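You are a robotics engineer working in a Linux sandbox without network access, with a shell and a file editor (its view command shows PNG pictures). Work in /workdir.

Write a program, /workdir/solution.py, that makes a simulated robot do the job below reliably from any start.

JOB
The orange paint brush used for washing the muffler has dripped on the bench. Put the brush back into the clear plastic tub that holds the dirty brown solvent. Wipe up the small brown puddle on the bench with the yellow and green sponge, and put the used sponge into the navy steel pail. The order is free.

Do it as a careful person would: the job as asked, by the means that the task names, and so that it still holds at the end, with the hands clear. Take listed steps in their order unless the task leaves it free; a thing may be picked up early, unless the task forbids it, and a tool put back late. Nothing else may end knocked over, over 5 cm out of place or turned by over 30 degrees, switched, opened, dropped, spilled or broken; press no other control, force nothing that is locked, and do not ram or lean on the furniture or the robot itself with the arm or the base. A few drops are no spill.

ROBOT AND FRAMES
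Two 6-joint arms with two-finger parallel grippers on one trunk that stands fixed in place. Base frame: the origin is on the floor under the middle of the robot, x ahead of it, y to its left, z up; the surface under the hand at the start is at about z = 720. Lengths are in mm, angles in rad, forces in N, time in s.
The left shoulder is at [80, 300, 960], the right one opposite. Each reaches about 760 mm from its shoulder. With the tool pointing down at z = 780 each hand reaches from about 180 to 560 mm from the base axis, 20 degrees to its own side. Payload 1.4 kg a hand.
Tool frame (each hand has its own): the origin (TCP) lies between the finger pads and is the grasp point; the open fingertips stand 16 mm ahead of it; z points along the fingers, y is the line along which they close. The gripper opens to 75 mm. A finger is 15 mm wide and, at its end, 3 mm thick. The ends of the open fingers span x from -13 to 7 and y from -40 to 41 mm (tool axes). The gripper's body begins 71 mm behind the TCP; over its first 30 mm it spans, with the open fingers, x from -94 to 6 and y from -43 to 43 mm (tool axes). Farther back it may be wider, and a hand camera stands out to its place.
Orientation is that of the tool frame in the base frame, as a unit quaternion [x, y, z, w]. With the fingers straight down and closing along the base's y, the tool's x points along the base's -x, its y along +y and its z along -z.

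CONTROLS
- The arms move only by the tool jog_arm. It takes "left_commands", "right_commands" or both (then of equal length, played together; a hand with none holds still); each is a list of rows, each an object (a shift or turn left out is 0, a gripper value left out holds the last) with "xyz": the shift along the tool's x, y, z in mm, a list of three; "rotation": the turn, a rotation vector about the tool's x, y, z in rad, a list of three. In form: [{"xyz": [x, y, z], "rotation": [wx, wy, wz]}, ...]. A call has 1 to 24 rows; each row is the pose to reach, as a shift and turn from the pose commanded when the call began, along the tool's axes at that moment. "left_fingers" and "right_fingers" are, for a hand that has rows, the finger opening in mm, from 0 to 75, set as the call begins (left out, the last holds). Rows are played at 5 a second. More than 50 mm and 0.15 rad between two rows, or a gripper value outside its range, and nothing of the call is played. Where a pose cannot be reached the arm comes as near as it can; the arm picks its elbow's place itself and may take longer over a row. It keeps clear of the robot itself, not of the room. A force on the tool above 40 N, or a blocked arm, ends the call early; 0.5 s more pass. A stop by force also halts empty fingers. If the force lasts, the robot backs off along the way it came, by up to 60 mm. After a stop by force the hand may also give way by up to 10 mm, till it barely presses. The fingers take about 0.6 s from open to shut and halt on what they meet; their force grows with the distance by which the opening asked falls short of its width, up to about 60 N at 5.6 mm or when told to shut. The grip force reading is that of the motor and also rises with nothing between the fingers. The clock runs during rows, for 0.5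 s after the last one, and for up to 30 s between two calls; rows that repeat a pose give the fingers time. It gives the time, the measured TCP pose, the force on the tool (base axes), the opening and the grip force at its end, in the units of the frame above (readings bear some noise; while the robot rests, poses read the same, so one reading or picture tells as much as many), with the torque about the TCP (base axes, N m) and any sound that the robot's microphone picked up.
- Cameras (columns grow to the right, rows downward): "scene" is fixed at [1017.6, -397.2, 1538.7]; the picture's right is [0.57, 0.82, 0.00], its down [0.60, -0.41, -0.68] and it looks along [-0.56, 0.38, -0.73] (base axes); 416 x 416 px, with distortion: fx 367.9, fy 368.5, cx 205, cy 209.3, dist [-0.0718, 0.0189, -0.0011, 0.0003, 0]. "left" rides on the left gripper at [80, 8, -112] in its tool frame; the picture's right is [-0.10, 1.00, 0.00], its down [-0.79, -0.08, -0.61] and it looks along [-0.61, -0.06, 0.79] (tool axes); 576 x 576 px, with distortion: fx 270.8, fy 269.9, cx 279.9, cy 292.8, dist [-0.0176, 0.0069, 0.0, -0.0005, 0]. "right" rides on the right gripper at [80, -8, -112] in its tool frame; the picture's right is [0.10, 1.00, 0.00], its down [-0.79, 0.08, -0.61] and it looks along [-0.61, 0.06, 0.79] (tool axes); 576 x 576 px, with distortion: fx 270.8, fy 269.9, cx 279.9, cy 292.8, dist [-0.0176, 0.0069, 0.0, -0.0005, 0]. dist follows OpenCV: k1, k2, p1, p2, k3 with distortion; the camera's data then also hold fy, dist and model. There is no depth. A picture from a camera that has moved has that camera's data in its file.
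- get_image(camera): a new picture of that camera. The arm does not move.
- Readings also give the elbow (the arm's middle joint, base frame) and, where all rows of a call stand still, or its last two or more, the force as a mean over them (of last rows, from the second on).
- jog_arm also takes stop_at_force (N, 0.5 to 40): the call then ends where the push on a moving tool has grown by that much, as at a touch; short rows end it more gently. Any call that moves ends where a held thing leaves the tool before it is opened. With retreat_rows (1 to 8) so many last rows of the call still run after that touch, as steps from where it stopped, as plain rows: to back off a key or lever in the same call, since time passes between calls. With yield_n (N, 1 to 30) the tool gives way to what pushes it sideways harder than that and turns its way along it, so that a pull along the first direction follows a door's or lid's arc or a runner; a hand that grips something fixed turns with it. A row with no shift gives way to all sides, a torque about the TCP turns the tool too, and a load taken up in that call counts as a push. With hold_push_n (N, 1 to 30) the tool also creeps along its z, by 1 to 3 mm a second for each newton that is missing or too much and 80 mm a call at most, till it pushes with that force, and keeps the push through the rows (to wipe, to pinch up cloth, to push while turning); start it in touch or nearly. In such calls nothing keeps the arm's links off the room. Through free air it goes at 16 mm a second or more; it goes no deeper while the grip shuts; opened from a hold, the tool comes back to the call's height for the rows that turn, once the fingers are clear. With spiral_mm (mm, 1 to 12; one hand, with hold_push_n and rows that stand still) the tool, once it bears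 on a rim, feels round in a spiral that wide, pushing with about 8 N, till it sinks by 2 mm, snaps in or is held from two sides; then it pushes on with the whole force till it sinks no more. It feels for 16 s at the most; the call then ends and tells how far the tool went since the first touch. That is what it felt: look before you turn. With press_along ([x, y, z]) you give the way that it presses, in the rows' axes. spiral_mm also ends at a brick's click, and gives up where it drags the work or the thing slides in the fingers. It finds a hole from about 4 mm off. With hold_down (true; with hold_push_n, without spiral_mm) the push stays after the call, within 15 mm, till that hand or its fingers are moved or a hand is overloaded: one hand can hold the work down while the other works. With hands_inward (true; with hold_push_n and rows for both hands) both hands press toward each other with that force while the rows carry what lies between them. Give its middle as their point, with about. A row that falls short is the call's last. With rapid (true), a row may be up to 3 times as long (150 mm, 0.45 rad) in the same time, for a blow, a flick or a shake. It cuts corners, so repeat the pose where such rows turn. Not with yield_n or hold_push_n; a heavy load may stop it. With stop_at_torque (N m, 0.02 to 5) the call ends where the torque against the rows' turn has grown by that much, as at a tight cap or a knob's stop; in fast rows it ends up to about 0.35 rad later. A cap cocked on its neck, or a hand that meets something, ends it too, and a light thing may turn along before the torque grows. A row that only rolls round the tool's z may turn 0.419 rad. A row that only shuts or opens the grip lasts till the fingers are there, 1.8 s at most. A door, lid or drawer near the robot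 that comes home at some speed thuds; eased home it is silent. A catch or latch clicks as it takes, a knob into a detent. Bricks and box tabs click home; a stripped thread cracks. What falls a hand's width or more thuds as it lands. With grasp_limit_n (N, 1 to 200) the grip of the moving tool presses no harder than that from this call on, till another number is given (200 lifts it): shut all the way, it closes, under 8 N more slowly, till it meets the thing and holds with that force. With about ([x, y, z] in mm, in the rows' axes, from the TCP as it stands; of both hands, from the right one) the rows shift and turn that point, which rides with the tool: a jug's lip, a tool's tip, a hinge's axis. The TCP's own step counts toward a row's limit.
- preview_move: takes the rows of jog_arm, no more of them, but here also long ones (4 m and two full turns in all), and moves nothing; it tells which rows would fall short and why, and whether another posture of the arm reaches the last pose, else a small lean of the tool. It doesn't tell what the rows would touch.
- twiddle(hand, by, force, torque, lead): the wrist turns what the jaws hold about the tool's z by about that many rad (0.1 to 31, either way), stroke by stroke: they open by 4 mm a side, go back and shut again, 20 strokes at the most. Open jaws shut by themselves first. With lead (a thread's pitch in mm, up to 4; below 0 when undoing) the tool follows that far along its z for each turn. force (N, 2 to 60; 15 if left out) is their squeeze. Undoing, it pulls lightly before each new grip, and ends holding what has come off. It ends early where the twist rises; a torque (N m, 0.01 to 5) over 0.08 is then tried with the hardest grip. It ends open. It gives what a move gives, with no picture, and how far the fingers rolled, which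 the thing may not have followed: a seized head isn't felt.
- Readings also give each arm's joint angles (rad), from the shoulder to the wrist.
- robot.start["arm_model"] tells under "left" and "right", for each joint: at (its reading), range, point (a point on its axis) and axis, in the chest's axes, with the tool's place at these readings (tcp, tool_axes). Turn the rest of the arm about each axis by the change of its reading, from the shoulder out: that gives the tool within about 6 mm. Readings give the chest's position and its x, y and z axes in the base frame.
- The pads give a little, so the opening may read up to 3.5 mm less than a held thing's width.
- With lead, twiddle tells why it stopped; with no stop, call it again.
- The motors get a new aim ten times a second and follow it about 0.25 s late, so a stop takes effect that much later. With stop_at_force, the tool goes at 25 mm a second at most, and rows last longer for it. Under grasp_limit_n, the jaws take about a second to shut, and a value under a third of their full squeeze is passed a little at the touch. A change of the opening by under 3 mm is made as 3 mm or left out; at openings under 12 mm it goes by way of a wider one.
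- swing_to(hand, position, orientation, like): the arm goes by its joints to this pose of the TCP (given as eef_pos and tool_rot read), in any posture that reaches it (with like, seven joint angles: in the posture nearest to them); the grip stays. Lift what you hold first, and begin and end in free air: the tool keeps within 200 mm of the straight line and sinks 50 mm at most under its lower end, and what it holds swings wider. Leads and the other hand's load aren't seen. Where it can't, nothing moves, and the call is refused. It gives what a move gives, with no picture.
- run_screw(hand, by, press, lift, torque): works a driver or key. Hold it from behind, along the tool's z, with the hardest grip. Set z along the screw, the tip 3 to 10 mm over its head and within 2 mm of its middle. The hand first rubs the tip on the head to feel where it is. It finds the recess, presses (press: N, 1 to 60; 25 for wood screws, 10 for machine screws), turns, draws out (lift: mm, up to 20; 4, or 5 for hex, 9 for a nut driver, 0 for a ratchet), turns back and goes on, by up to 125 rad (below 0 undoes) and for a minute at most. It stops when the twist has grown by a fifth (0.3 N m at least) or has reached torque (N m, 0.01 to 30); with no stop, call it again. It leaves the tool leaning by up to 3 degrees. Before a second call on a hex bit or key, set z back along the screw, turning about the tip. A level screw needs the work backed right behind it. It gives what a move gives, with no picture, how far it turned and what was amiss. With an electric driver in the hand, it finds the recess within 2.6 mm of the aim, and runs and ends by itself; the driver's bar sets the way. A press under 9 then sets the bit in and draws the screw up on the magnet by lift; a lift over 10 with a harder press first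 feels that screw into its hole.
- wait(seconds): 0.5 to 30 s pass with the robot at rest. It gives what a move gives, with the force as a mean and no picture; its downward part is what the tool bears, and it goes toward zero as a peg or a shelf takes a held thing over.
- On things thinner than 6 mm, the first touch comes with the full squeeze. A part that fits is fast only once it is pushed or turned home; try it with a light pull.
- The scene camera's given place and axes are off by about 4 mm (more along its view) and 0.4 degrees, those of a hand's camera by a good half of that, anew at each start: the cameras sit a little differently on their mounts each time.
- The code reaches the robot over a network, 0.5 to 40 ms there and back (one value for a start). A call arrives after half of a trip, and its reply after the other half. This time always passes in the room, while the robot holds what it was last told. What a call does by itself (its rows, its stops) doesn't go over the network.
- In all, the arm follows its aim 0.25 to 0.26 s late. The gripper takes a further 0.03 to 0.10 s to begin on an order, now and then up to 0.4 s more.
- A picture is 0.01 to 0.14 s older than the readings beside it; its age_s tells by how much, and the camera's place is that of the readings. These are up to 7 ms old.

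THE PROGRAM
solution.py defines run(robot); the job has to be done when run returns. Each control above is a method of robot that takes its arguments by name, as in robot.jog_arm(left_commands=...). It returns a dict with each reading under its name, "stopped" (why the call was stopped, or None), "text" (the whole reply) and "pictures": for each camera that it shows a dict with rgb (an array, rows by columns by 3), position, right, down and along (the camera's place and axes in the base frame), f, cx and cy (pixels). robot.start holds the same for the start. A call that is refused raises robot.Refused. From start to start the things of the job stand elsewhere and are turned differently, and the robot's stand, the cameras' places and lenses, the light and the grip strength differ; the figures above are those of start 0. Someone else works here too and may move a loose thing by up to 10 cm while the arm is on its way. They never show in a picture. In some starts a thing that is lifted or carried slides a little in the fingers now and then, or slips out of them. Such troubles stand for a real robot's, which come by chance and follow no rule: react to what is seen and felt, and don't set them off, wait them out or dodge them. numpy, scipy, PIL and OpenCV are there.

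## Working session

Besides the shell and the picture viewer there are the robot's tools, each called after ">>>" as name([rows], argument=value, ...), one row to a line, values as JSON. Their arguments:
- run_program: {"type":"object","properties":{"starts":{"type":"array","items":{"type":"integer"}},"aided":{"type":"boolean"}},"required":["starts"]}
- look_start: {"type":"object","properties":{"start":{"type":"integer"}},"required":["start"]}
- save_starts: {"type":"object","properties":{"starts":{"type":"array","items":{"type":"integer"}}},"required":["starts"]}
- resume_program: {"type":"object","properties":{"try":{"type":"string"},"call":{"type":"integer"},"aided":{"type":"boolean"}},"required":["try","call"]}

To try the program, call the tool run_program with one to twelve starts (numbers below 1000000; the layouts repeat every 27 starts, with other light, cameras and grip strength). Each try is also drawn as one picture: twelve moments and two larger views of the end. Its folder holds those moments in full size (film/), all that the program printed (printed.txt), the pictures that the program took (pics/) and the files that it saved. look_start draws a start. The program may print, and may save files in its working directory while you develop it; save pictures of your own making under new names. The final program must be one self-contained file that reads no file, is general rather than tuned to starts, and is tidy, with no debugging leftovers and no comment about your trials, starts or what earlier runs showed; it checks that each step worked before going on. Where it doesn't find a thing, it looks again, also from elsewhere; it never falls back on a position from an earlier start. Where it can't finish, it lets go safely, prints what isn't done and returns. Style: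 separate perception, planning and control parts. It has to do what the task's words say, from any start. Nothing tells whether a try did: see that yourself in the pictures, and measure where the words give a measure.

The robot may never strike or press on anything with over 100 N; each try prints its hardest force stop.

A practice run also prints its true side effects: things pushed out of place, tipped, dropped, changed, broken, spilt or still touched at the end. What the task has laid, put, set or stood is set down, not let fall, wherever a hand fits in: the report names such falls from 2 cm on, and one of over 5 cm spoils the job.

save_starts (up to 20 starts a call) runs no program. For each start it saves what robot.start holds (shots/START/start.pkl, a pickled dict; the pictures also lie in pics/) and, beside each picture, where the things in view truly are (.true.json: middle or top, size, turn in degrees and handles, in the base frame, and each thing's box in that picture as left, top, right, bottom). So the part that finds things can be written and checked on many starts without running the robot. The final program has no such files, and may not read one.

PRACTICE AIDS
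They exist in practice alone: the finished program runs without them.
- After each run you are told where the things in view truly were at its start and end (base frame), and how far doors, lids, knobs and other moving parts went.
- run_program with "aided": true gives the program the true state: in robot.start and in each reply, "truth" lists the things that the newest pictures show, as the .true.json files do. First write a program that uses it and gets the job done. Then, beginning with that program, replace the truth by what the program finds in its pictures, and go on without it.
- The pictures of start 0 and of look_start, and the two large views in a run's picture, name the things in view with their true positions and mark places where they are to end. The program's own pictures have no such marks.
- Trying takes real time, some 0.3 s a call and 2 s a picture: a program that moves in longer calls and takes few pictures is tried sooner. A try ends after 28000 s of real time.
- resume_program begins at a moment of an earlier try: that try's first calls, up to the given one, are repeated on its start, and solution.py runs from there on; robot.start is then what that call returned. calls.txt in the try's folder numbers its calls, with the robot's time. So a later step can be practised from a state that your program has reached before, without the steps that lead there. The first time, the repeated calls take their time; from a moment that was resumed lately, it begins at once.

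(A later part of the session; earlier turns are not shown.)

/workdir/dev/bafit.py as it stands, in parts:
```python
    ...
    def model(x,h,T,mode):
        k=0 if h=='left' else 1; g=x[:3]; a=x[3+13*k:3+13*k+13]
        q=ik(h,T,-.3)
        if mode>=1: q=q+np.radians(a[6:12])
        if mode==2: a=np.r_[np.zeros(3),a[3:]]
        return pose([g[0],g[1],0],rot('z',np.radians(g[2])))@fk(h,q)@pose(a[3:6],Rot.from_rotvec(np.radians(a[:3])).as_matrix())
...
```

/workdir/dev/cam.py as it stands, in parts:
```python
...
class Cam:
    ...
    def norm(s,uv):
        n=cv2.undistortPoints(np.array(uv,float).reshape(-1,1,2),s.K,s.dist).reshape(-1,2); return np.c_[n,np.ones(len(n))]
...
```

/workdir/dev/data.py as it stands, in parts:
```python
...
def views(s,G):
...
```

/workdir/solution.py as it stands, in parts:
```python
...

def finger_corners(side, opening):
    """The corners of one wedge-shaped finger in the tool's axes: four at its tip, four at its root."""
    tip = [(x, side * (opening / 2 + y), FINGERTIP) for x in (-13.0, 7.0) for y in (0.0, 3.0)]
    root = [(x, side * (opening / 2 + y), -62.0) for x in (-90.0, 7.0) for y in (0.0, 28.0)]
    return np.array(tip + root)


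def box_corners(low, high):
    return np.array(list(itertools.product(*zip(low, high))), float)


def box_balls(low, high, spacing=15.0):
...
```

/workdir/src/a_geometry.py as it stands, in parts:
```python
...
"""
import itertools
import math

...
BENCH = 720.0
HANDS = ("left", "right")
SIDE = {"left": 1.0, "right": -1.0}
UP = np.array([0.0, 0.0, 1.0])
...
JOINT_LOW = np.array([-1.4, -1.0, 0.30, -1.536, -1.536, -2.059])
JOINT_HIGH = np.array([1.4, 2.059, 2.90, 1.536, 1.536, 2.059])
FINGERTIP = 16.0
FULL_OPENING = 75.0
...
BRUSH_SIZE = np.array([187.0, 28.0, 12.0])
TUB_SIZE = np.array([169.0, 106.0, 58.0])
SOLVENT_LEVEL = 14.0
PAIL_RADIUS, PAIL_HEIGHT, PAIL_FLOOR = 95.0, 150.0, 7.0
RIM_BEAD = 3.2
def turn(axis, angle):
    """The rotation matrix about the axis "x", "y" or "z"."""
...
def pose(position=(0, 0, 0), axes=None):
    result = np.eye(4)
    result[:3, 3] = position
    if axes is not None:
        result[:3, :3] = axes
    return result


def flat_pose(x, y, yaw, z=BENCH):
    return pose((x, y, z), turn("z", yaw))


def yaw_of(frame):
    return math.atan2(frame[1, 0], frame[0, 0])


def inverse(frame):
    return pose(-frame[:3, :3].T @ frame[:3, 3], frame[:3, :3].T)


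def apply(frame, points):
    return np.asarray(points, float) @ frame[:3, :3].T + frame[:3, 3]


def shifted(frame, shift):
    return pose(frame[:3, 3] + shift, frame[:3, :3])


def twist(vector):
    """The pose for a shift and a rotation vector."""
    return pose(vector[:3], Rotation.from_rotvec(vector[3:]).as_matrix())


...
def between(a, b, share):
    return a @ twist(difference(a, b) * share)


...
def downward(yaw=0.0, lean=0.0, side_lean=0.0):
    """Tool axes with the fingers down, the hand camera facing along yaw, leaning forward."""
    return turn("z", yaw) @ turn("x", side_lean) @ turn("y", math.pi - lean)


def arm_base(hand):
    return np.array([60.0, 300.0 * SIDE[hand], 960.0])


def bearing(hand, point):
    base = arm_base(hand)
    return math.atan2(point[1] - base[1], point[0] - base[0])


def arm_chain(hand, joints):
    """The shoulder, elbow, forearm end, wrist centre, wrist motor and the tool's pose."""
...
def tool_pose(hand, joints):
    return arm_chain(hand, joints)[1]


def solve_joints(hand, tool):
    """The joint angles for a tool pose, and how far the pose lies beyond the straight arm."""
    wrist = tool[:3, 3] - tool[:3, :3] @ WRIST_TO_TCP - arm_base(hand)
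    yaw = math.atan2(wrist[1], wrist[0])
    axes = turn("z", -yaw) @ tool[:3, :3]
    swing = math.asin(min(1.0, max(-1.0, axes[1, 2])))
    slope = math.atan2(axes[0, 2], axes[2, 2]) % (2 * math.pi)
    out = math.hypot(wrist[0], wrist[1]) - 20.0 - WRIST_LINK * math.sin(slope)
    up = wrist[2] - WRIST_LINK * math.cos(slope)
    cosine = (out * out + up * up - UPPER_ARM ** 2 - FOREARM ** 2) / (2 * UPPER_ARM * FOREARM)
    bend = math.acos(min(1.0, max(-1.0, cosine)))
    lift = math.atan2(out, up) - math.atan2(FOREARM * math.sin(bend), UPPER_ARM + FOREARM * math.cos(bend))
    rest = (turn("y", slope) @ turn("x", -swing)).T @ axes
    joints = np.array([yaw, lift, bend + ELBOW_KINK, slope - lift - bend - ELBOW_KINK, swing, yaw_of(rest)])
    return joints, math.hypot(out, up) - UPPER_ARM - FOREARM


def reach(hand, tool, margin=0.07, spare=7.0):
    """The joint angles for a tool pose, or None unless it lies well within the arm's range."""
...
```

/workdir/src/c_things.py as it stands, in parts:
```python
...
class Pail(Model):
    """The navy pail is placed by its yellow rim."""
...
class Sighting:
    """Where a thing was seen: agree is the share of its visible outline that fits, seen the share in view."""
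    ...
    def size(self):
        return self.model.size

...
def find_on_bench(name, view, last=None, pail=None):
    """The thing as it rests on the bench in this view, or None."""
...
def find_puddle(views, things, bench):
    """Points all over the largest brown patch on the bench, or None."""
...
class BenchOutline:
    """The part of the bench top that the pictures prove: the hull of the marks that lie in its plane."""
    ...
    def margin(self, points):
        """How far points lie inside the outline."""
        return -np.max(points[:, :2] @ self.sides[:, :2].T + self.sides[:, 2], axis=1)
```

View /workdir/v/a.png

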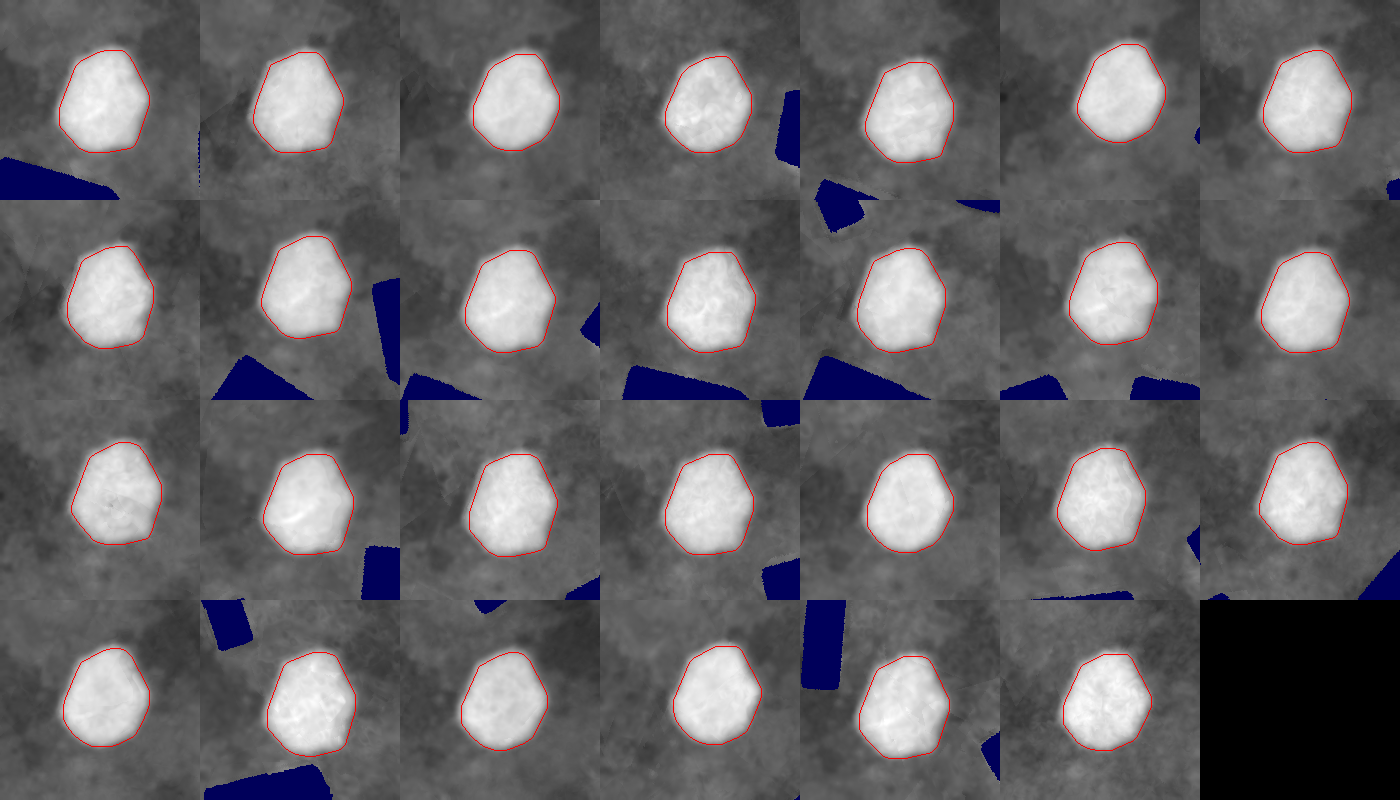

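```bash
cd /workdir && cat > src/d_shapes.py <<'EOF'
# ======================================================================================
# Planning: the shapes of the hand and of the things, and routes clear of them
# ======================================================================================

def box_balls(low, high, spacing=15.0):
    """Points all over a box, as balls (x, y, z, radius) without radius."""
    counts = np.ceil((np.array(high) - low) / spacing).astype(int) + 1
    points = np.array(list(itertools.product(*map(np.linspace, low, high, counts))))
    return np.c_[points, np.zeros(len(points))]


def rod_balls(start, end, radius, count):
    shares = np.linspace(0, 1, count)[:, None]
    return np.append(start, radius) * (1 - shares) + np.append(end, radius) * shares


def moved(frame, balls):
    return np.column_stack([apply(frame, balls[:, :3]), balls[:, 3]])


@functools.lru_cache(maxsize=None)
def finger_balls(opening):
    edges = []
    for side in (1, -1):
        corners = finger_corners(side, opening)
        tips, roots = (np.vstack([end, (end[:2] + end[2:]) / 2]) for end in (corners[:4], corners[4:]))
        edges += [rod_balls(tip, root, 0.0, 9) for tip, root in zip(tips, roots)]
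    return np.vstack(edges)


@functools.lru_cache(maxsize=None)
def palm_balls(hand):
    """The gripper's body with its camera on a stalk."""
    return np.vstack([box_balls((-94, -46, -101), (6, 46, -66), 20.0),
                      rod_balls((-44, 0, -100), (-44, 0, -190), 31.0, 6),
                      rod_balls((-10, 0, -114), (70, 8 * SIDE[hand], -114), 7.0, 10),
                      [(82, 8 * SIDE[hand], -114, 17.0)]])


class HandShape:
    """A hand's fingers, its body and what it holds, as balls in the tool's axes."""

    def __init__(self, hand, opening, held=None):
        self.hand, self.fingers, self.body = hand, finger_balls(round(opening)), palm_balls(hand)
        self.load = np.zeros((0, 4))
        if held is not None:
            self.load = moved(held.frame, box_balls(-held.size / 2, held.size / 2, 20.0))

    def limbs(self, joints):
        """The balls of the hand's body and of the arm, in the base frame."""
        places, tool = arm_chain(self.hand, joints)
        return np.vstack([moved(tool, self.body), rod_balls(places[1], places[2], 40.0, 8),
                          rod_balls(places[2], places[3], 38.0, 3), np.append(places[4], 42.0)])

    def tips(self, tool):
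        return moved(tool, np.vstack([self.fingers, self.load]))

    def whole(self, joints):
        return np.vstack([self.limbs(joints), self.tips(tool_pose(self.hand, joints))])

    def room(self, tool, obstacles, spare=7.0):
        """The clearance at a pose, where fingers and load may touch the bench; negative if it is out of reach."""
        joints = reach(self.hand, tool, spare=spare)
        if joints is None:
            return -math.inf
        return min(clearance(self.limbs(joints), obstacles + [Floor()]) - 4.0, clearance(self.tips(tool), obstacles))


def rectangle_distance(offsets, halves):
    """The signed distance of points from a box about the origin, in any number of dimensions."""
    beyond = np.abs(offsets) - halves
    return np.linalg.norm(np.maximum(beyond, 0), axis=1) + np.minimum(beyond.max(axis=1), 0)


class Obstacle:
    """Something with a signed distance; berth is the clearance that routes like to keep from it."""

    berth = 25.0


class Floor(Obstacle):
    """The bench top."""

    berth = 40.0

    @staticmethod
    def distance(points):
        return points[:, 2] - BENCH


class Block(Obstacle):
    def __init__(self, middle, size):
        self.into, self.halves = inverse(middle), np.array(size) / 2

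    def distance(self, points):
        return rectangle_distance(apply(self.into, points), self.halves)


class Drum(Obstacle):
    """The pail taken as solid, or with hollow, its wall alone."""

    berth = 35.0

    def __init__(self, frame, hollow=False):
        self.middle = frame[:2, 3]
        self.radius, self.half = (PAIL_RADIUS - 1.0, RIM_BEAD) if hollow else (0.0, PAIL_RADIUS + 2.0)

    def beside(self, points):
        return np.abs(np.linalg.norm(points[:, :2] - self.middle, axis=1) - self.radius) - self.half

    def distance(self, points):
        beside, above = self.beside(points), points[:, 2] - BENCH - PAIL_HEIGHT
        return np.hypot(np.maximum(beside, 0), np.maximum(above, 0)) + np.minimum(np.maximum(beside, above), 0)

    def headroom(self, balls, margin):
        """How far balls can sink straight down before one comes within the margin of the rim."""
        depth = (balls[:, 3] + margin) ** 2 - np.maximum(self.beside(balls), 0) ** 2
        over = depth > 0
        return float(np.min(balls[over, 2] - BENCH - PAIL_HEIGHT - np.sqrt(depth[over]), initial=math.inf))


class Basin(Obstacle):
    """The tub's sloping wall."""

    def __init__(self, frame):
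        self.into = inverse(frame)

    def distance(self, points):
        local = apply(self.into, points)
        inset = 3.0 + 6.0 * np.clip(1 - local[:, 2] / TUB_SIZE[2], 0, 1)
        across = rectangle_distance(local[:, :2], TUB_SIZE[:2] / 2) + inset
        return rectangle_distance(np.column_stack([across, local[:, 2]]), (3.0, TUB_SIZE[2]))


class Cluster(Obstacle):
    """Balls, such as those of the other arm."""

    def __init__(self, balls):
        self.balls = balls[balls[:, 3] > 10.0] + (0, 0, 0, 25.0)

    def distance(self, points):
        return (np.linalg.norm(points[:, None] - self.balls[:, :3], axis=2) - self.balls[:, 3]).min(axis=1)


CHEST = Block(pose((0.0, 0.0, 870.0)), (220.0, 800.0, 100.0))


def clearances(balls, obstacles):
    return np.array([np.min(thing.distance(balls[:, :3]) - balls[:, 3], initial=math.inf) for thing in obstacles])


def clearance(balls, obstacles):
    return float(np.min(clearances(balls, obstacles), initial=math.inf))


def joint_steps(start, goal, step=0.05):
    return np.linspace(start, goal, int(np.max(np.abs(goal - start) / (1, 1, 1, 1.5, 1.5, 3)) / step) + 2)


def plan_route(shape, start, goal, obstacles):
    """Joint waypoints from start to goal that keep the arm clear, or None."""
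    ends = np.minimum(*(clearances(shape.whole(joints), obstacles) for joints in (start, goal)))

    def free(chain, needed):
        steps = [joints for a, b in zip(chain, chain[1:]) for joints in joint_steps(a, b)[1:]]
        return all(np.all(clearances(shape.whole(joints), obstacles) >= needed) for joints in steps[::-1])

    def raised(joints, lift, fold):
        return np.clip(joints + (0, -lift, fold, 0, 0, 0), JOINT_LOW + 0.1, JOINT_HIGH - 0.1)

    for share in (1.0, 0.5):
        needed = np.minimum(share * np.array([thing.berth for thing in obstacles]), ends - 4.0)
        if free([start, goal], needed):
            return [goal]
        for lift, fold in itertools.product((0.1, 0.2, 0.32, 0.45, 0.65, 0.9), (0.0, 0.25, -0.25, 0.5)):
            first, middle, last = (raised(joints, lift, fold) for joints in (start, (start + goal) / 2, goal))
            for stops in ([middle], [first], [last], [first, last]):
                if free([start] + stops + [goal], needed):
                    return stops + [goal]
    return None


def split_route(shape, start, route, pail):
    """The route in stages: short ones where the hand draws near to the pail below its rim."""
    chain = [start] + route
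    stages, gone, last = [[]], 0.0, shape.whole(start)
    for joints in (joints for a, b in zip(chain, chain[1:]) for joints in joint_steps(a, b, 0.03)[1:]):
        balls = shape.whole(joints)
        gone += float(np.linalg.norm(balls - last, axis=1).max())
        last = balls
        low = balls[balls[:, 2] - balls[:, 3] < BENCH + PAIL_HEIGHT + 10.0]
        if pail is not None and gone > 60.0 and np.any(Drum(pail.frame).beside(low) - low[:, 3] < 100.0):
            stages.append([])
            gone = 0.0
        stages[-1].append(joints)
    return [stage for stage in stages if stage]


EOF
cat > src/e_tasks.py <<'EOF'
# ======================================================================================
# Planning: grasps, places to lay things, wiping strokes and moves of the pail
# ======================================================================================

PAD = np.array([-3.0, 0.0, FINGERTIP])
STRAIGHT_DOWN = 32.0
BRUSH_NECK, BRUSH_OPENING = -11.0, 50.0
PAIL_OPENING = 66.0
HOOK_OPENING = 30.0


class Scene:
    """What is known to be on the bench."""

    def __init__(self):
        self.things, self.puddle, self.bench = {}, None, None

    def imagine(self, model, frame):
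        """The scene as it would be with one thing elsewhere."""
        other = copy.copy(self)
        other.things = {**self.things, model.name: Sighting(model, frame)}
        return other

    def obstacles(self, without=None, hollow=None):
        shapes = [CHEST]
        for name, thing in self.things.items():
            if name == without:
                continue
            if name == "pail":
                shapes.append(Drum(thing.frame, hollow == name))
            elif name == "tub":
                shapes.append(Basin(thing.frame) if hollow == name else
                              Block(shifted(thing.frame, UP * TUB_SIZE[2] / 2), TUB_SIZE + (4.0, 4.0, 0.0)))
            else:
                shapes.append(Block(thing.frame, thing.size))
        return shapes


def first(candidates):
    return next(iter(candidates), None)


def heading(yaw):
    return np.array([math.cos(yaw), math.sin(yaw), 0.0])


def leaning_out(hand, point, lean, roll=0.0):
    """Tool axes that lean away from the hand's shoulder."""
    return turn("z", bearing(hand, point)) @ turn("y", -lean) @ downward(roll)


def tips_at(point, axes):
    """The tool pose with the middle of the fingertips at a point."""
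    return pose(np.asarray(point, float) - axes @ PAD, axes)


def held_as(thing, tool):
    """The thing in the tool's axes, once the fingers have centred it."""
    frame = inverse(tool) @ thing.frame
    across = np.array([0.0, math.copysign(1.0, frame[1, 1]), 0.0])
    along = frame[:3, 0] * (1, 0, 1) / math.hypot(frame[0, 0], frame[2, 0])
    return Sighting(thing.model, pose(frame[:3, 3] * (1, 0, 1), np.column_stack([along, across, np.cross(along, across)])))


def parking_pose(hand):
    return pose((320.0, 340.0 * SIDE[hand], 925.0), downward(0.0, 0.15))


def survey_poses(hand):
    side = SIDE[hand]
    for x, y, z, yaw, lean in ((400, 190, 930, -1.0, 0.1), (440, 60, 950, 0.5, 0.25), (380, 60, 930, -0.3, 0.1),
                               (330, 330, 930, 0.4, 0.3), (500, 260, 940, 0.0, 0.6), (300, 90, 920, -1.2, 0.0)):
        place = (x, y * side, z)
        tool = pose(place, downward(yaw * side, lean))
        if reach(hand, tool) is None:
            tool = pose(place, leaning_out(hand, place, max(lean, 0.25), yaw * side - bearing(hand, place)))
        yield tool


def overlook(shape, point, scene, roll=0.0, distance=270.0):
    """A pose from which the hand's camera has a free view of a point."""
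    for lean, extra in itertools.product(np.radians(range(0, 61, 10)), (0.0, 40.0, 80.0)):
        axes = leaning_out(shape.hand, point, lean, roll)
        sight = axes @ (-0.24, 0.0, 0.97)
        tool = pose(point - sight * (distance + extra) - axes @ (80.0, 0.0, -112.0), axes)
        if shape.room(tool, scene.obstacles() + [Floor()]) > 30.0:
            return tool
    return None


def hover(shape, tool, height, obstacles):
    """A pose that high over another, drawn back toward the shoulder as far as reach and room require."""
    back = -heading(bearing(shape.hand, tool[:3, 3]))
    poses = (shifted(tool, UP * height * share + back * way) for share in (1.0, 0.7) for way in (0, 15, 30, 50, 75))
    return first(above for above in poses if shape.room(above, obstacles, spare=4.0) > 8.0)


def can_set_down(shape, tool, obstacles, margin, height=STRAIGHT_DOWN):
    """Whether the hand can come straight down to a pose."""
    return all(shape.room(shifted(tool, UP * rise), obstacles, spare) > margin
               for rise, spare in ((0.0, 7.0), (height, 3.0), (height / 2, 3.0)))


class Grasp:
    """A way to take a thing across its width; cost says how awkward it is."""

    def __init__(self, hand, thing, tool, opening, cost):
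        self.hand, self.tool, self.opening, self.cost = hand, tool, opening, cost
        self.held = held_as(thing, tool)


def grasps(hand, thing, scene, offsets, depth, opening, leans, flips=(0.0, math.pi)):
    """Feasible grasps, the easiest first. offsets maps places along the thing, seen from the camera, to costs."""
    options = sorted((abs(lean - leans[0]) / 10 + abs(side) / 3 + cost, flip, offset, lean, side)
                     for flip in flips for offset, cost in offsets(flip).items()
                     for lean in leans for side in (0, -6, 6, -12, 12))
    shape = HandShape(hand, opening)
    obstacles = scene.obstacles(thing.model.name, hollow="tub" if thing.model.name == "brush" else None)
    for cost, flip, offset, lean, side in options:
        point = (offset, 0.0, thing.size[2] / 2 - depth + abs(side) * 0.3)
        tool = thing.frame @ tips_at(point, downward(flip, math.radians(lean), math.radians(side)))
        if can_set_down(shape, tool, obstacles, 6.0):
            yield Grasp(hand, thing, tool, opening, cost)


def brush_grasps(hand, brush, scene, flips=(0.0, math.pi)):
    return grasps(hand, brush, scene, lambda flip: {BRUSH_NECK - 3.0 * math.cos(flip): 0.0, 35.0: 3.0, -45.0: 5.0},
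                  BRUSH_SIZE[2] - 1.0, BRUSH_OPENING, [0, *range(-20, 0, 5), *range(5, 55, 5)], flips)


def wiping_grasps(hand, sponge, scene):
    end = sponge.size[0] / 2 - 21.0
    return grasps(hand, sponge, scene, lambda flip: {0.0: 0.0, -end / 2: 1.2, end / 2: 1.2, -end: 3.0, end: 3.0},
                  21.0, FULL_OPENING, [0, *range(-20, 0, 5), *range(5, 50, 5)])


def pail_grasps(hand, sponge, scene):
    """Shallow grasps that leave the sponge under the gripper's body, so that it reaches far into the pail."""
    end = sponge.size[0] / 2 - 22.0

    def offsets(flip):
        return {-end * math.cos(flip): 0.0, -end * math.cos(flip) / 2: 0.7, 0.0: 2.0}

    return grasps(hand, sponge, scene, offsets, 17.0, FULL_OPENING, [0, -10, -5, 5, 10, 15, 20, 25, 30])


def plan_tub(hand, held, scene):
    """The tool pose that leans the brush in the tub, bristles in the solvent and handle on the rim."""
    shape, tub = HandShape(hand, 42.0), scene.things["tub"]
    obstacles = scene.obstacles("brush", hollow="tub")
    for askew, roll, end in itertools.product((0, -10, 10, -18, 18), (0, -10, 10, -20, 20), (0.0, math.pi)):
        askew = math.radians(askew)
        tip = np.array([64.0 - 12.0 * abs(askew), 62.0 * math.tan(askew), 4.0 + abs(roll) * 0.2])
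        slope = math.atan2(TUB_SIZE[2] - tip[2], (tip[0] + TUB_SIZE[0] / 2 - 4.0) / math.cos(askew))
        axes = turn("z", askew) @ turn("y", slope) @ turn("x", math.radians(roll))
        brush = pose(tip - axes @ (BRUSH_SIZE * (0.5, 0.0, -0.5)), axes)
        tool = tub.frame @ pose(axes=turn("z", end)) @ brush @ inverse(held.frame)
        if can_set_down(shape, tool, obstacles, 6.0, TUB_SIZE[2] + 20.0):
            return tool
    return None


def brush_for_tub(hand, brush, scene):
    """A grasp from which the brush can go into the tub; its handle then lies before the hand's camera."""
    options = itertools.islice(brush_grasps(hand, brush, scene, flips=(0.0,)), 12)
    return first(grasp for grasp in options if grasp.cost <= 4.0 and plan_tub(hand, grasp.held, scene) is not None)


def resting_places(model, scene, others=()):
    """Free places between the hands, the handiest first."""
    outline = box_balls(-model.size / 2, model.size / 2, 30.0)
    outline = outline[outline[:, 2] < -1.0]
    obstacles = scene.obstacles(model.name) + list(others)
    puddle = np.zeros((0, 2)) if scene.puddle is None else scene.puddle[::7]
    places = []
    for x, y, yaw in itertools.product(range(300, 541, 20), range(-120, 121, 30), range(0, 360, 15)):
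        frame = flat_pose(x, y, math.radians(yaw), model.rest)
        balls = moved(frame, outline)
        edge, room = scene.bench.margin(balls).min(), clearance(balls, obstacles)
        if edge < 8.0 or room < 15.0:
            continue
        wet = np.min(rectangle_distance((puddle - (x, y)) @ frame[:2, :2], model.size[:2] / 2), initial=99.0)
        far = max(np.linalg.norm(arm_base(hand)[:2] - (x, y)) for hand in HANDS)
        places.append((max(far, 450.0) + 2 * max(45.0 - edge, 0) + max(70.0 - room, 0) + 400.0 * (wet < 6.0)
                       + max(25.0 - wet, 0), frame))
    return [frame for _, frame in sorted(places, key=lambda place: place[0])]


def plan_resting(hand, held, scene, serves, others=()):
    """The tool pose that lays a held thing where serves(frame) holds, or None."""
    shape = HandShape(hand, FULL_OPENING if held.model.name == "sponge" else BRUSH_OPENING, held)
    obstacles = scene.obstacles(held.model.name)
    within_reach = (frame for frame in resting_places(held.model, scene, others)
                    if can_set_down(shape, frame @ inverse(held.frame), obstacles, 12.0))
    frame = first(frame for frame in itertools.islice(within_reach, 150) if serves(frame))
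    return None if frame is None else frame @ inverse(held.frame)


def plan_drag(sponge, scene):
    """A hand, and its poses at the start and end of drawing the sponge nearer with a fingertip on its top."""
    outline = box_balls(-sponge.size / 2, sponge.size / 2, 20.0)
    obstacles = scene.obstacles("sponge")
    snug = min(14.0, clearance(moved(sponge.frame, outline), obstacles) - 2.0)
    options = []
    for hand, swerve, length in itertools.product(HANDS, np.radians(range(-60, 61, 15)), (50.0, 80.0, 110.0)):
        way = -length * heading(bearing(hand, sponge.place) + swerve)
        path = [moved(shifted(sponge.frame, way * share), outline) for share in (0.3, 0.65, 1.0)]
        if min(clearance(balls, obstacles) for balls in path) < snug or scene.bench.margin(path[-1]).min() < 15.0:
            continue
        after = scene.imagine(sponge.model, shifted(sponge.frame, way))
        ease = min(getattr(first(wiping_grasps(each, after.things["sponge"], after)), "cost", 9.0) for each in HANDS)
        far = np.linalg.norm((sponge.place + way - arm_base(hand))[:2])
        options.append((ease + abs(swerve) + far / 100 + length / 100, hand, way))
    for _, hand, way in sorted(options, key=lambda option: option[0]):
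        shape = HandShape(hand, 0.0)
        for near, lean, roll in itertools.product((6.0, 18.0), range(10, 70, 5), (0, 45, -45, 90, -90)):
            top = sponge.place + UP * sponge.size[2] / 2 + way * near / np.linalg.norm(way)
            start = tips_at(top, leaning_out(hand, top, math.radians(lean), math.radians(roll)))
            if all(can_set_down(shape, shifted(start, way * share - UP * 6.0), obstacles, 6.0) for share in (0, 0.5, 1.1)):
                return hand, start, shifted(start, way)
    return None


def plan_wiping(hand, held, scene):
    """Tool poses that lead the sponge to and fro over as much of the puddle as there is room for."""
    shape, obstacles = HandShape(hand, 45.0, held), scene.obstacles("sponge")
    middle = scene.puddle.mean(axis=0)
    best = (0.0, None)
    for yaw in np.radians(range(0, 360, 20)):
        local = (scene.puddle[::3] - middle) @ turn("z", yaw)[:2, :2]
        low, high = local.min(axis=0), local.max(axis=0)
        inset = min(22.0, (high[0] - low[0]) / 2)
        lanes = np.linspace(low[0] + inset, high[0] - inset, int((high[0] - low[0] - 2 * inset) / 30.0) + 2)
        strokes, covered, least = [], np.zeros(len(local), bool), 40.0
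        for lane in lanes:
            spots = np.arange(min(low[1], -35.0) + 4.0, max(high[1], 35.0) + 4.0, 8.0)
            tools = [flat_pose(*middle, yaw, held.model.rest) @ pose((lane, spot, 0.0)) @ inverse(held.frame) for spot in spots]
            rooms = np.array([shape.room(tool, obstacles, spare=10.0) for tool in tools])
            runs = [list(run) for free, run in itertools.groupby(range(len(spots)), lambda index: rooms[index] > 12.0) if free]
            run = max(runs, key=len, default=[])
            if len(run) >= 5 and all(reach(hand, shifted(tools[index], UP * STRAIGHT_DOWN)) is not None for index in (run[0], run[-1])):
                strokes.append((tools[run[0]], tools[run[-1]]))
                least = min(least, rooms[run].min())
                covered |= ((np.abs(local[:, 0] - lane) < held.size[0] / 2 - 8.0)
                            & (local[:, 1] > spots[run[0]] - 14.0) & (local[:, 1] < spots[run[-1]] + 14.0))
        if strokes:
            merit = covered.mean() + 0.02 * len(strokes) / len(lanes) + least / 1000 - 0.01 * abs(solve_joints(hand, strokes[0][0])[0][5])
            best = max(best, (merit, strokes), key=lambda item: item[0])
    return best[1]


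def plan_lowering(hand, held, scene):
    """The tool's way down into the pail, and how far the sponge is then from lying on its floor."""
    pail = scene.things["pail"]
    wall, shape = Drum(pail.frame, hollow=True), HandShape(hand, PAIL_OPENING, held)
    obstacles = scene.obstacles("sponge", hollow="pail")
    options = []
    for roll, lean, tip, back in itertools.product(range(-100, 101, 20), range(-5, 26, 5), (0, -8), range(20, 51, 5)):
        axes = leaning_out(hand, pail.place, math.radians(lean), math.radians(roll)) @ turn("y", -math.radians(tip))
        tool = pose(pail.place + UP * 400.0 - axes @ (-back, 0.0, -60.0), axes)
        load = moved(tool, shape.load)
        if np.linalg.norm(load[:, :2] - pail.place[:2], axis=1).max() > PAIL_RADIUS - 11.0:
            continue
        sink = min(wall.headroom(moved(tool, np.vstack([shape.fingers, shape.body])), 6.0), load[:, 2].min() - BENCH - PAIL_FLOOR)
        bottom = shifted(tool, -UP * sink)
        fall = (bottom @ held.frame)[2, 3] - held.model.rest - PAIL_FLOOR
        if fall < 45.0 and reach(hand, bottom) is not None:
            options.append((fall + abs(roll) / 60 + abs(tip) / 4, fall, bottom))
    axis = np.cross(heading(bearing(hand, pail.place)), UP)
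    for _, fall, bottom in sorted(options, key=lambda option: option[0])[:60]:
        rise = BENCH + PAIL_HEIGHT + 22.0 - shape.tips(bottom)[:, 2].min()
        pivot = apply(bottom, (-20.0, 0.0, -10.0))
        for extra in (0.0, 0.12, 0.24, 0.36, 0.5):
            way = [pose(pivot + UP * rise * share) @ twist(np.r_[0, 0, 0, axis * extra * max(share - 0.3, 0) / 0.7])
                   @ shifted(bottom, -pivot) for share in np.linspace(1, 0, 9)]
            if all(reach(hand, tool, spare=5.0) is not None for tool in way) and all(
                    clearance(shape.whole(solve_joints(hand, tool)[0]), obstacles) > 4.5 for tool in way):
                return way, fall
    return None, math.inf


def sponge_for_pail(hand, sponge, scene, most_fall):
    options = itertools.islice(pail_grasps(hand, sponge, scene), 4)
    return first(grasp for grasp in options if plan_lowering(hand, grasp.held, scene)[1] <= most_fall)


def plan_pail_move(hand, scene, goal):
    """The opening, and the poses at the start and end of pushing the pail, or of drawing it by its rim, to goal."""
    pail = scene.things["pail"]
    way = (goal - pail.place) * (1, 1, 0)
    pushing = way @ heading(bearing(hand, pail.place)) > 0
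    facing = way / np.linalg.norm(way) * (1 if pushing else -1)
    opening, slack = (FULL_OPENING, 16.0) if pushing else (HOOK_OPENING, 10.0)
    shape = HandShape(hand, opening)
    wall, obstacles = Drum(pail.frame, hollow=True), scene.obstacles("pail")
    leans = range(50, 76, 5) if pushing else range(25, 81, 5)
    for height, lean in itertools.product((75.0, 100.0) if pushing else (PAIL_HEIGHT - 28.0, PAIL_HEIGHT - 16.0), leans):
        axes = downward(math.atan2(facing[1], facing[0]), math.radians(lean))
        tool = tips_at(pail.place + UP * height - facing * (PAIL_RADIUS + 25.0 if pushing else 0.0), axes)
        nudge = way / np.linalg.norm(way)
        touch = first(shifted(tool, nudge * gone) for gone in range(100)
                      if clearance(moved(shifted(tool, nudge * gone), shape.fingers), [wall]) < 0.5)
        start, end = shifted(touch, -nudge * slack), shifted(touch, way)
        rise = STRAIGHT_DOWN if pushing else PAIL_HEIGHT - height + 20.0
        if (can_set_down(shape, start, obstacles + [wall], 2.0, rise)
                and all(can_set_down(shape, between(start, end, share), obstacles, 10.0, rise) for share in (0.5, 1.0))):
            return opening, start, end, rise, -nudge * slack
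    return None


def pail_places(hand, scene):
    """Places nearer to the hand's shoulder to which the pail can be drawn."""
    pail, base = scene.things["pail"], arm_base(hand)
    obstacles = scene.obstacles("pail")
    ring = np.column_stack([Pail.RING * PAIL_RADIUS + UP * 15.0, np.zeros(len(Pail.RING))])
    snug = min(20.0, clearance(moved(pail.frame, ring), obstacles) - 2.0)
    for swerve, distance in itertools.product((0, -5, -10, -16, 5), (490.0, 470.0, 510.0, 450.0)):
        place = base + distance * heading(bearing(hand, pail.place) + SIDE[hand] * -math.radians(swerve))
        place[2] = BENCH
        path = [moved(pose(pail.place + (place - pail.place) * share), ring) for share in (0.25, 0.5, 0.75, 1.0)]
        if (np.linalg.norm(place - pail.place) > 15.0 and scene.bench.margin(path[-1]).min() > 15.0
                and min(clearance(balls, obstacles) for balls in path) > snug
                and plan_pail_move(hand, scene, place) is not None):
            yield place


EOF
python3 - <<'EOF'
p='/workdir/src/a_geometry.py'; s=open(p).read()
s=s.replace("import itertools\n","import contextlib\nimport copy\nimport functools\nimport itertools\n").replace("150.0, 7.0","150.0, 4.0")
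s=s.rstrip('\n')+'''


def finger_corners(side, opening):
    """The corners of one wedge-shaped finger in the tool's axes: four at its tip, four at its root."""
    tip = [(x, side * (opening / 2 + y), FINGERTIP) for x in (-13.0, 7.0) for y in (0.0, 3.0)]
    root = [(x, side * (opening / 2 + y), -62.0) for x in (-90.0, 7.0) for y in (0.0, 28.0)]
    return np.array(tip + root)


'''
s=s.replace("    return joints\n\ndef box","    return joints\n\n\ndef box")
open(p,'w').write(s)
EOF
cat > dev/tplan.py <<'EOF'
import sys; sys.path.insert(0,'/workdir/dev'); from data import *; exec(load('abcde'))
np.set_printoptions(precision=0,suppress=True,linewidth=200)
def scene_of(s):
    V,D=views(s,globals())
    class C: pass
    C.views=[V[i] for i in D['cal']]; C.pairs=D['pairs']
    W=[v for v in V if v.tag in('scene','homeL','homeR','l0','l1','l2','r0','r1','r2')]
    S=Scene()
    for n in MODELS:
        F=[find_on_bench(n,v) for v in W]; S.things[n]=min([f for f in F if f],key=lambda f:f.error)
    S.bench=BenchOutline(C); S.puddle=find_puddle(W,list(S.things.values()),S.bench); return S
def tm(f,*a,**k):
    t=time.time(); r=f(*a,**k); T.append('%.1f'%(time.time()-t)); return r
if __name__=='__main__':
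  for s in eval(sys.argv[1]):
    S=scene_of(s); out=[s]; T=[]
    B=S.things['brush']; g=tm(brush_for_tub,'left',B,S)
    if g: out.append('direct%.1f'%g.cost)
    else:
        g=first(brush_grasps('right',B,S))
        if g is None: out.append('NO BRUSH GRASP')
        else:
            t=tm(plan_resting,'right',g.held,S,lambda f:(lambda x:x is not None and x.cost<=2)(brush_for_tub('left',Sighting(B.model,f),S)))
            out.append('R%.1f relay %s'%(g.cost,None if t is None else ((t@g.held.frame)[:2,3],round(np.degrees(yaw_of(t@g.held.frame))))))
    del S.things['brush']
    Sp=S.things['sponge']; G=[first(wiping_grasps(h,Sp,S)) for h in HANDS]; out.append('sp '+' '.join('-' if g is None else '%.1f'%g.cost for g in G))
    G=[g for g in G if g and g.cost<=4]
    if not G:
        d=tm(plan_drag,Sp,S)
        if d is None: print(out,'NO DRAG'); continue
        way=d[2][:3,3]-d[1][:3,3]; out.append('drag %s %s lean %.0f'%(d[0],way[:2],np.degrees(np.arccos(-d[1][2,2])))); S=S.imagine(Sp.model,shifted(Sp.frame,way)); Sp=S.things['sponge']
        G=[g for g in (first(wiping_grasps(h,Sp,S)) for h in HANDS) if g]
        if not G: print(out,'NO GRASP AFTER'); continue
    g=min(G,key=lambda g:g.cost); st=tm(plan_wiping,g.hand,g.held,S)
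    out.append('%s%.1f wipe %s'%(g.hand[0],g.cost,None if st is None else np.array([np.linalg.norm(a[:3,3]-b[:3,3]) for a,b in st])))
    del S.things['sponge']; P=S.things['pail']; p=tm(lambda:first(pail_places('right',S)))
    if p is None: out.append('NO PAIL PLACE'); p=P.place
    S2=S.imagine(P.model,pose(p))
    t=tm(plan_resting,g.hand,g.held,S,lambda f:sponge_for_pail('right',Sighting(Sp.model,f),S2,19) is not None,[Drum(pose(p))])
    if t is None: print(out,'NO RELAY',T); continue
    f=t@g.held.frame; g2=sponge_for_pail('right',Sighting(Sp.model,f),S2,19); way,fall=plan_lowering('right',g2.held,S2)
    out.append('relay %s pail r%.0f->%s fall %.0f back %s'%(f[:2,3],np.linalg.norm((P.place-arm_base('right'))[:2]),p[:2],fall,p is P.place or plan_pail_move('right',S2,P.place) is not None))
    print(*out,' '.join(T),flush=True)
EOF
export OMP_NUM_THREADS=1; (timeout 500 python3 dev/tplan.py "range(108,121)" > /tmp/o1 2>&1 &  timeout 500 python3 dev/tplan.py "range(121,135)" > /tmp/o2 2>&1; wait); cat /tmp/o1 /tmp/o2 | sed 's/array//'
```

```text
108 direct2.5 sp 4.0 - l4.0 wipe [80. 64. 48.] relay [380.   0.] pail r653->[ 533. -172.] fall 7 back True 0.0 0.1 0.0 0.3
109 R0.0 relay (([320.,   0.]), -90) sp 1.5 - l1.5 wipe [96. 88. 72.] relay [340. -30.] pail r558->[ 533. -172.] fall 7 back True 0.0 0.2 0.1 0.0 0.3
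110 R0.5 relay (([400.,   0.]), -90) sp 4.5 - drag right [-108.  -22.] lean 45 r1.5 wipe [32. 56. 40.] relay [400.   0.] pail r585->[ 541. -208.] fall 7 back True 0.0 0.2 0.8 0.0 0.0 0.4
111 R0.0 relay (([460.,   0.]), -75) sp 4.0 9.5 l4.0 wipe [88. 88. 88.] relay [440.  30.] pail r716->[ 530. -162.] fall 8 back True 0.0 0.3 0.1 0.0 0.3
112 R0.0 relay (([460., -60.]), -75) sp 9.7 - drag left [-110.   10.] lean 35 l2.0 wipe [96. 88. 64.] relay [440.   0.] pail r744->[ 539. -198.] fall 7 back True 0.0 0.3 1.5 0.1 0.0 0.3
113 R0.0 relay (([400.,   0.]), -90) sp 3.5 - l3.5 wipe [96. 96. 96.] relay [400. -30.] pail r601->[ 542. -214.] fall 7 back True 0.0 0.2 0.1 0.0 0.3
114 R0.0 relay (([400.,   0.]), -75) sp 4.0 - l4.0 wipe [72. 80. 88.] relay [380.   0.] pail r654->[ 528. -155.] fall 7 back True 0.0 0.3 0.1 0.0 0.3
115 direct1.0 sp 2.0 4.0 l2.0 wipe [96. 96. 96.] relay [360. -30.] pail r582->[ 541. -209.] fall 7 back True 0.0 0.1 0.0 0.3
116 R0.0 relay (([400.,   0.]), -75) sp 4.0 11.0 l4.0 wipe [48. 64. 72.] relay [380. -30.] pail r534->[ 540. -200.] fall 7 back True 0.0 0.3 0.1 0.0 0.3
117 R0.0 relay (([400., -30.]), -75) sp 4.0 4.5 l4.0 wipe [80. 72. 64.] relay [400. -30.] pail r543->[ 540. -200.] fall 7 back True 0.0 0.2 0.0 0.0 0.3
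118 R0.0 relay (([460., -60.]), -75) sp - - drag left [-73.  33.] lean 25 l3.2 wipe [40.] relay [440.   0.] pail r701->[ 536. -184.] fall 5 back True 0.0 0.3 1.0 0.0 0.0 0.3
119 R0.0 relay (([340., -60.]), -75) sp 2.0 6.0 l2.0 wipe [88. 88. 88.] relay [340. -30.] pail r488->[ 509. -161.] fall 7 back True 0.0 0.2 0.1 0.0 0.3
120 direct2.5 sp 0.0 - l0.0 wipe [72. 80. 80.] relay [400.   0.] pail r667->[ 523. -141.] fall 7 back True 0.0 0.1 0.0 0.4
121 R0.0 relay (([380., -30.]), -90) sp 4.2 - drag left [-37. -34.] lean 15 l2.0 wipe [64. 80. 80.] relay [380.   0.] pail r608->[ 544. -221.] fall 7 back True 0.0 0.3 0.4 0.1 0.0 0.3
122 R0.0 relay (([400.,   0.]), -90) sp - - drag left [-104.   35.] lean 20 l0.0 wipe [88. 88. 88.] relay [400.   0.] pail r634->[ 529. -159.] fall 7 back True 0.0 0.3 0.5 0.1 0.0 0.3
123 R0.0 relay (([440., -30.]), -90) sp 4.0 - l4.0 wipe [32. 40. 48.] relay [440.  30.] pail r699->[ 530. -161.] fall 8 back True 0.0 0.2 0.0 0.0 0.3
124 direct0.0 sp 1.0 - l1.0 wipe [88. 88. 88. 88.] relay [360. -30.] pail r504->[ 516. -186.] fall 7 back True 0.0 0.1 0.0 0.3
125 R1.5 relay (([400.,   0.]), -75) sp 2.0 9.7 l2.0 wipe [72. 80. 88.] relay [400.   0.] pail r667->[ 530. -162.] fall 7 back True 0.0 0.2 0.1 0.0 0.3
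126 direct2.5 sp 2.0 - l2.0 wipe [88. 88. 88.] relay [360. -30.] pail r631->[ 536. -185.] fall 7 back True 0.0 0.1 0.0 0.3
127 direct4.0 sp 3.7 - l3.7 wipe [88. 88. 96.] relay [400.  -0.] pail r599->[ 539. -198.] fall 7 back True 0.0 0.1 0.0 0.3
128 R0.0 relay (([400., -90.]), -75) sp 2.5 - l2.5 wipe [72. 80. 88.] relay [380. -30.] pail r624->[ 547. -249.] fall 7 back True 0.0 0.3 0.1 0.0 0.3
129 R0.5 relay (([380.,   0.]), -90) sp - 6.5 drag left [-97.  51.] lean 25 l0.0 wipe [40. 48. 48.] relay [400.   0.] pail r660->[ 545. -229.] fall 7 back True 0.0 0.2 0.6 0.0 0.0 0.3
130 direct0.0 sp 2.0 - l2.0 wipe [88. 88.] relay [400.   0.] pail r638->[ 534. -177.] fall 7 back True 0.0 0.1 0.0 0.3
131 R0.0 relay (([440., -30.]), -75) sp - - drag left [-108.   20.] lean 35 l3.0 wipe [72. 96. 96.] relay [440. -30.] pail r703->[ 529. -269.] fall 7 back True 0.0 0.3 1.5 0.1 0.0 0.3
132 direct0.0 sp 0.0 4.0 l0.0 wipe [80. 80. 72.] relay [360. -30.] pail r605->[ 542. -212.] fall 7 back True 0.0 0.1 0.0 0.3
133 direct0.0 sp 2.5 - l2.5 wipe [96. 96. 96.] relay [380.  30.] pail r600->[ 525. -145.] fall 7 back True 0.0 0.1 0.0 0.3
134 R0.0 relay (([400.,   0.]), -75) sp 1.5 - l1.5 wipe [88. 88. 96.] relay [380.   0.] pail r667->[ 532. -168.] fall 7 back True 0.0 0.2 0.0 0.0 0.3
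```

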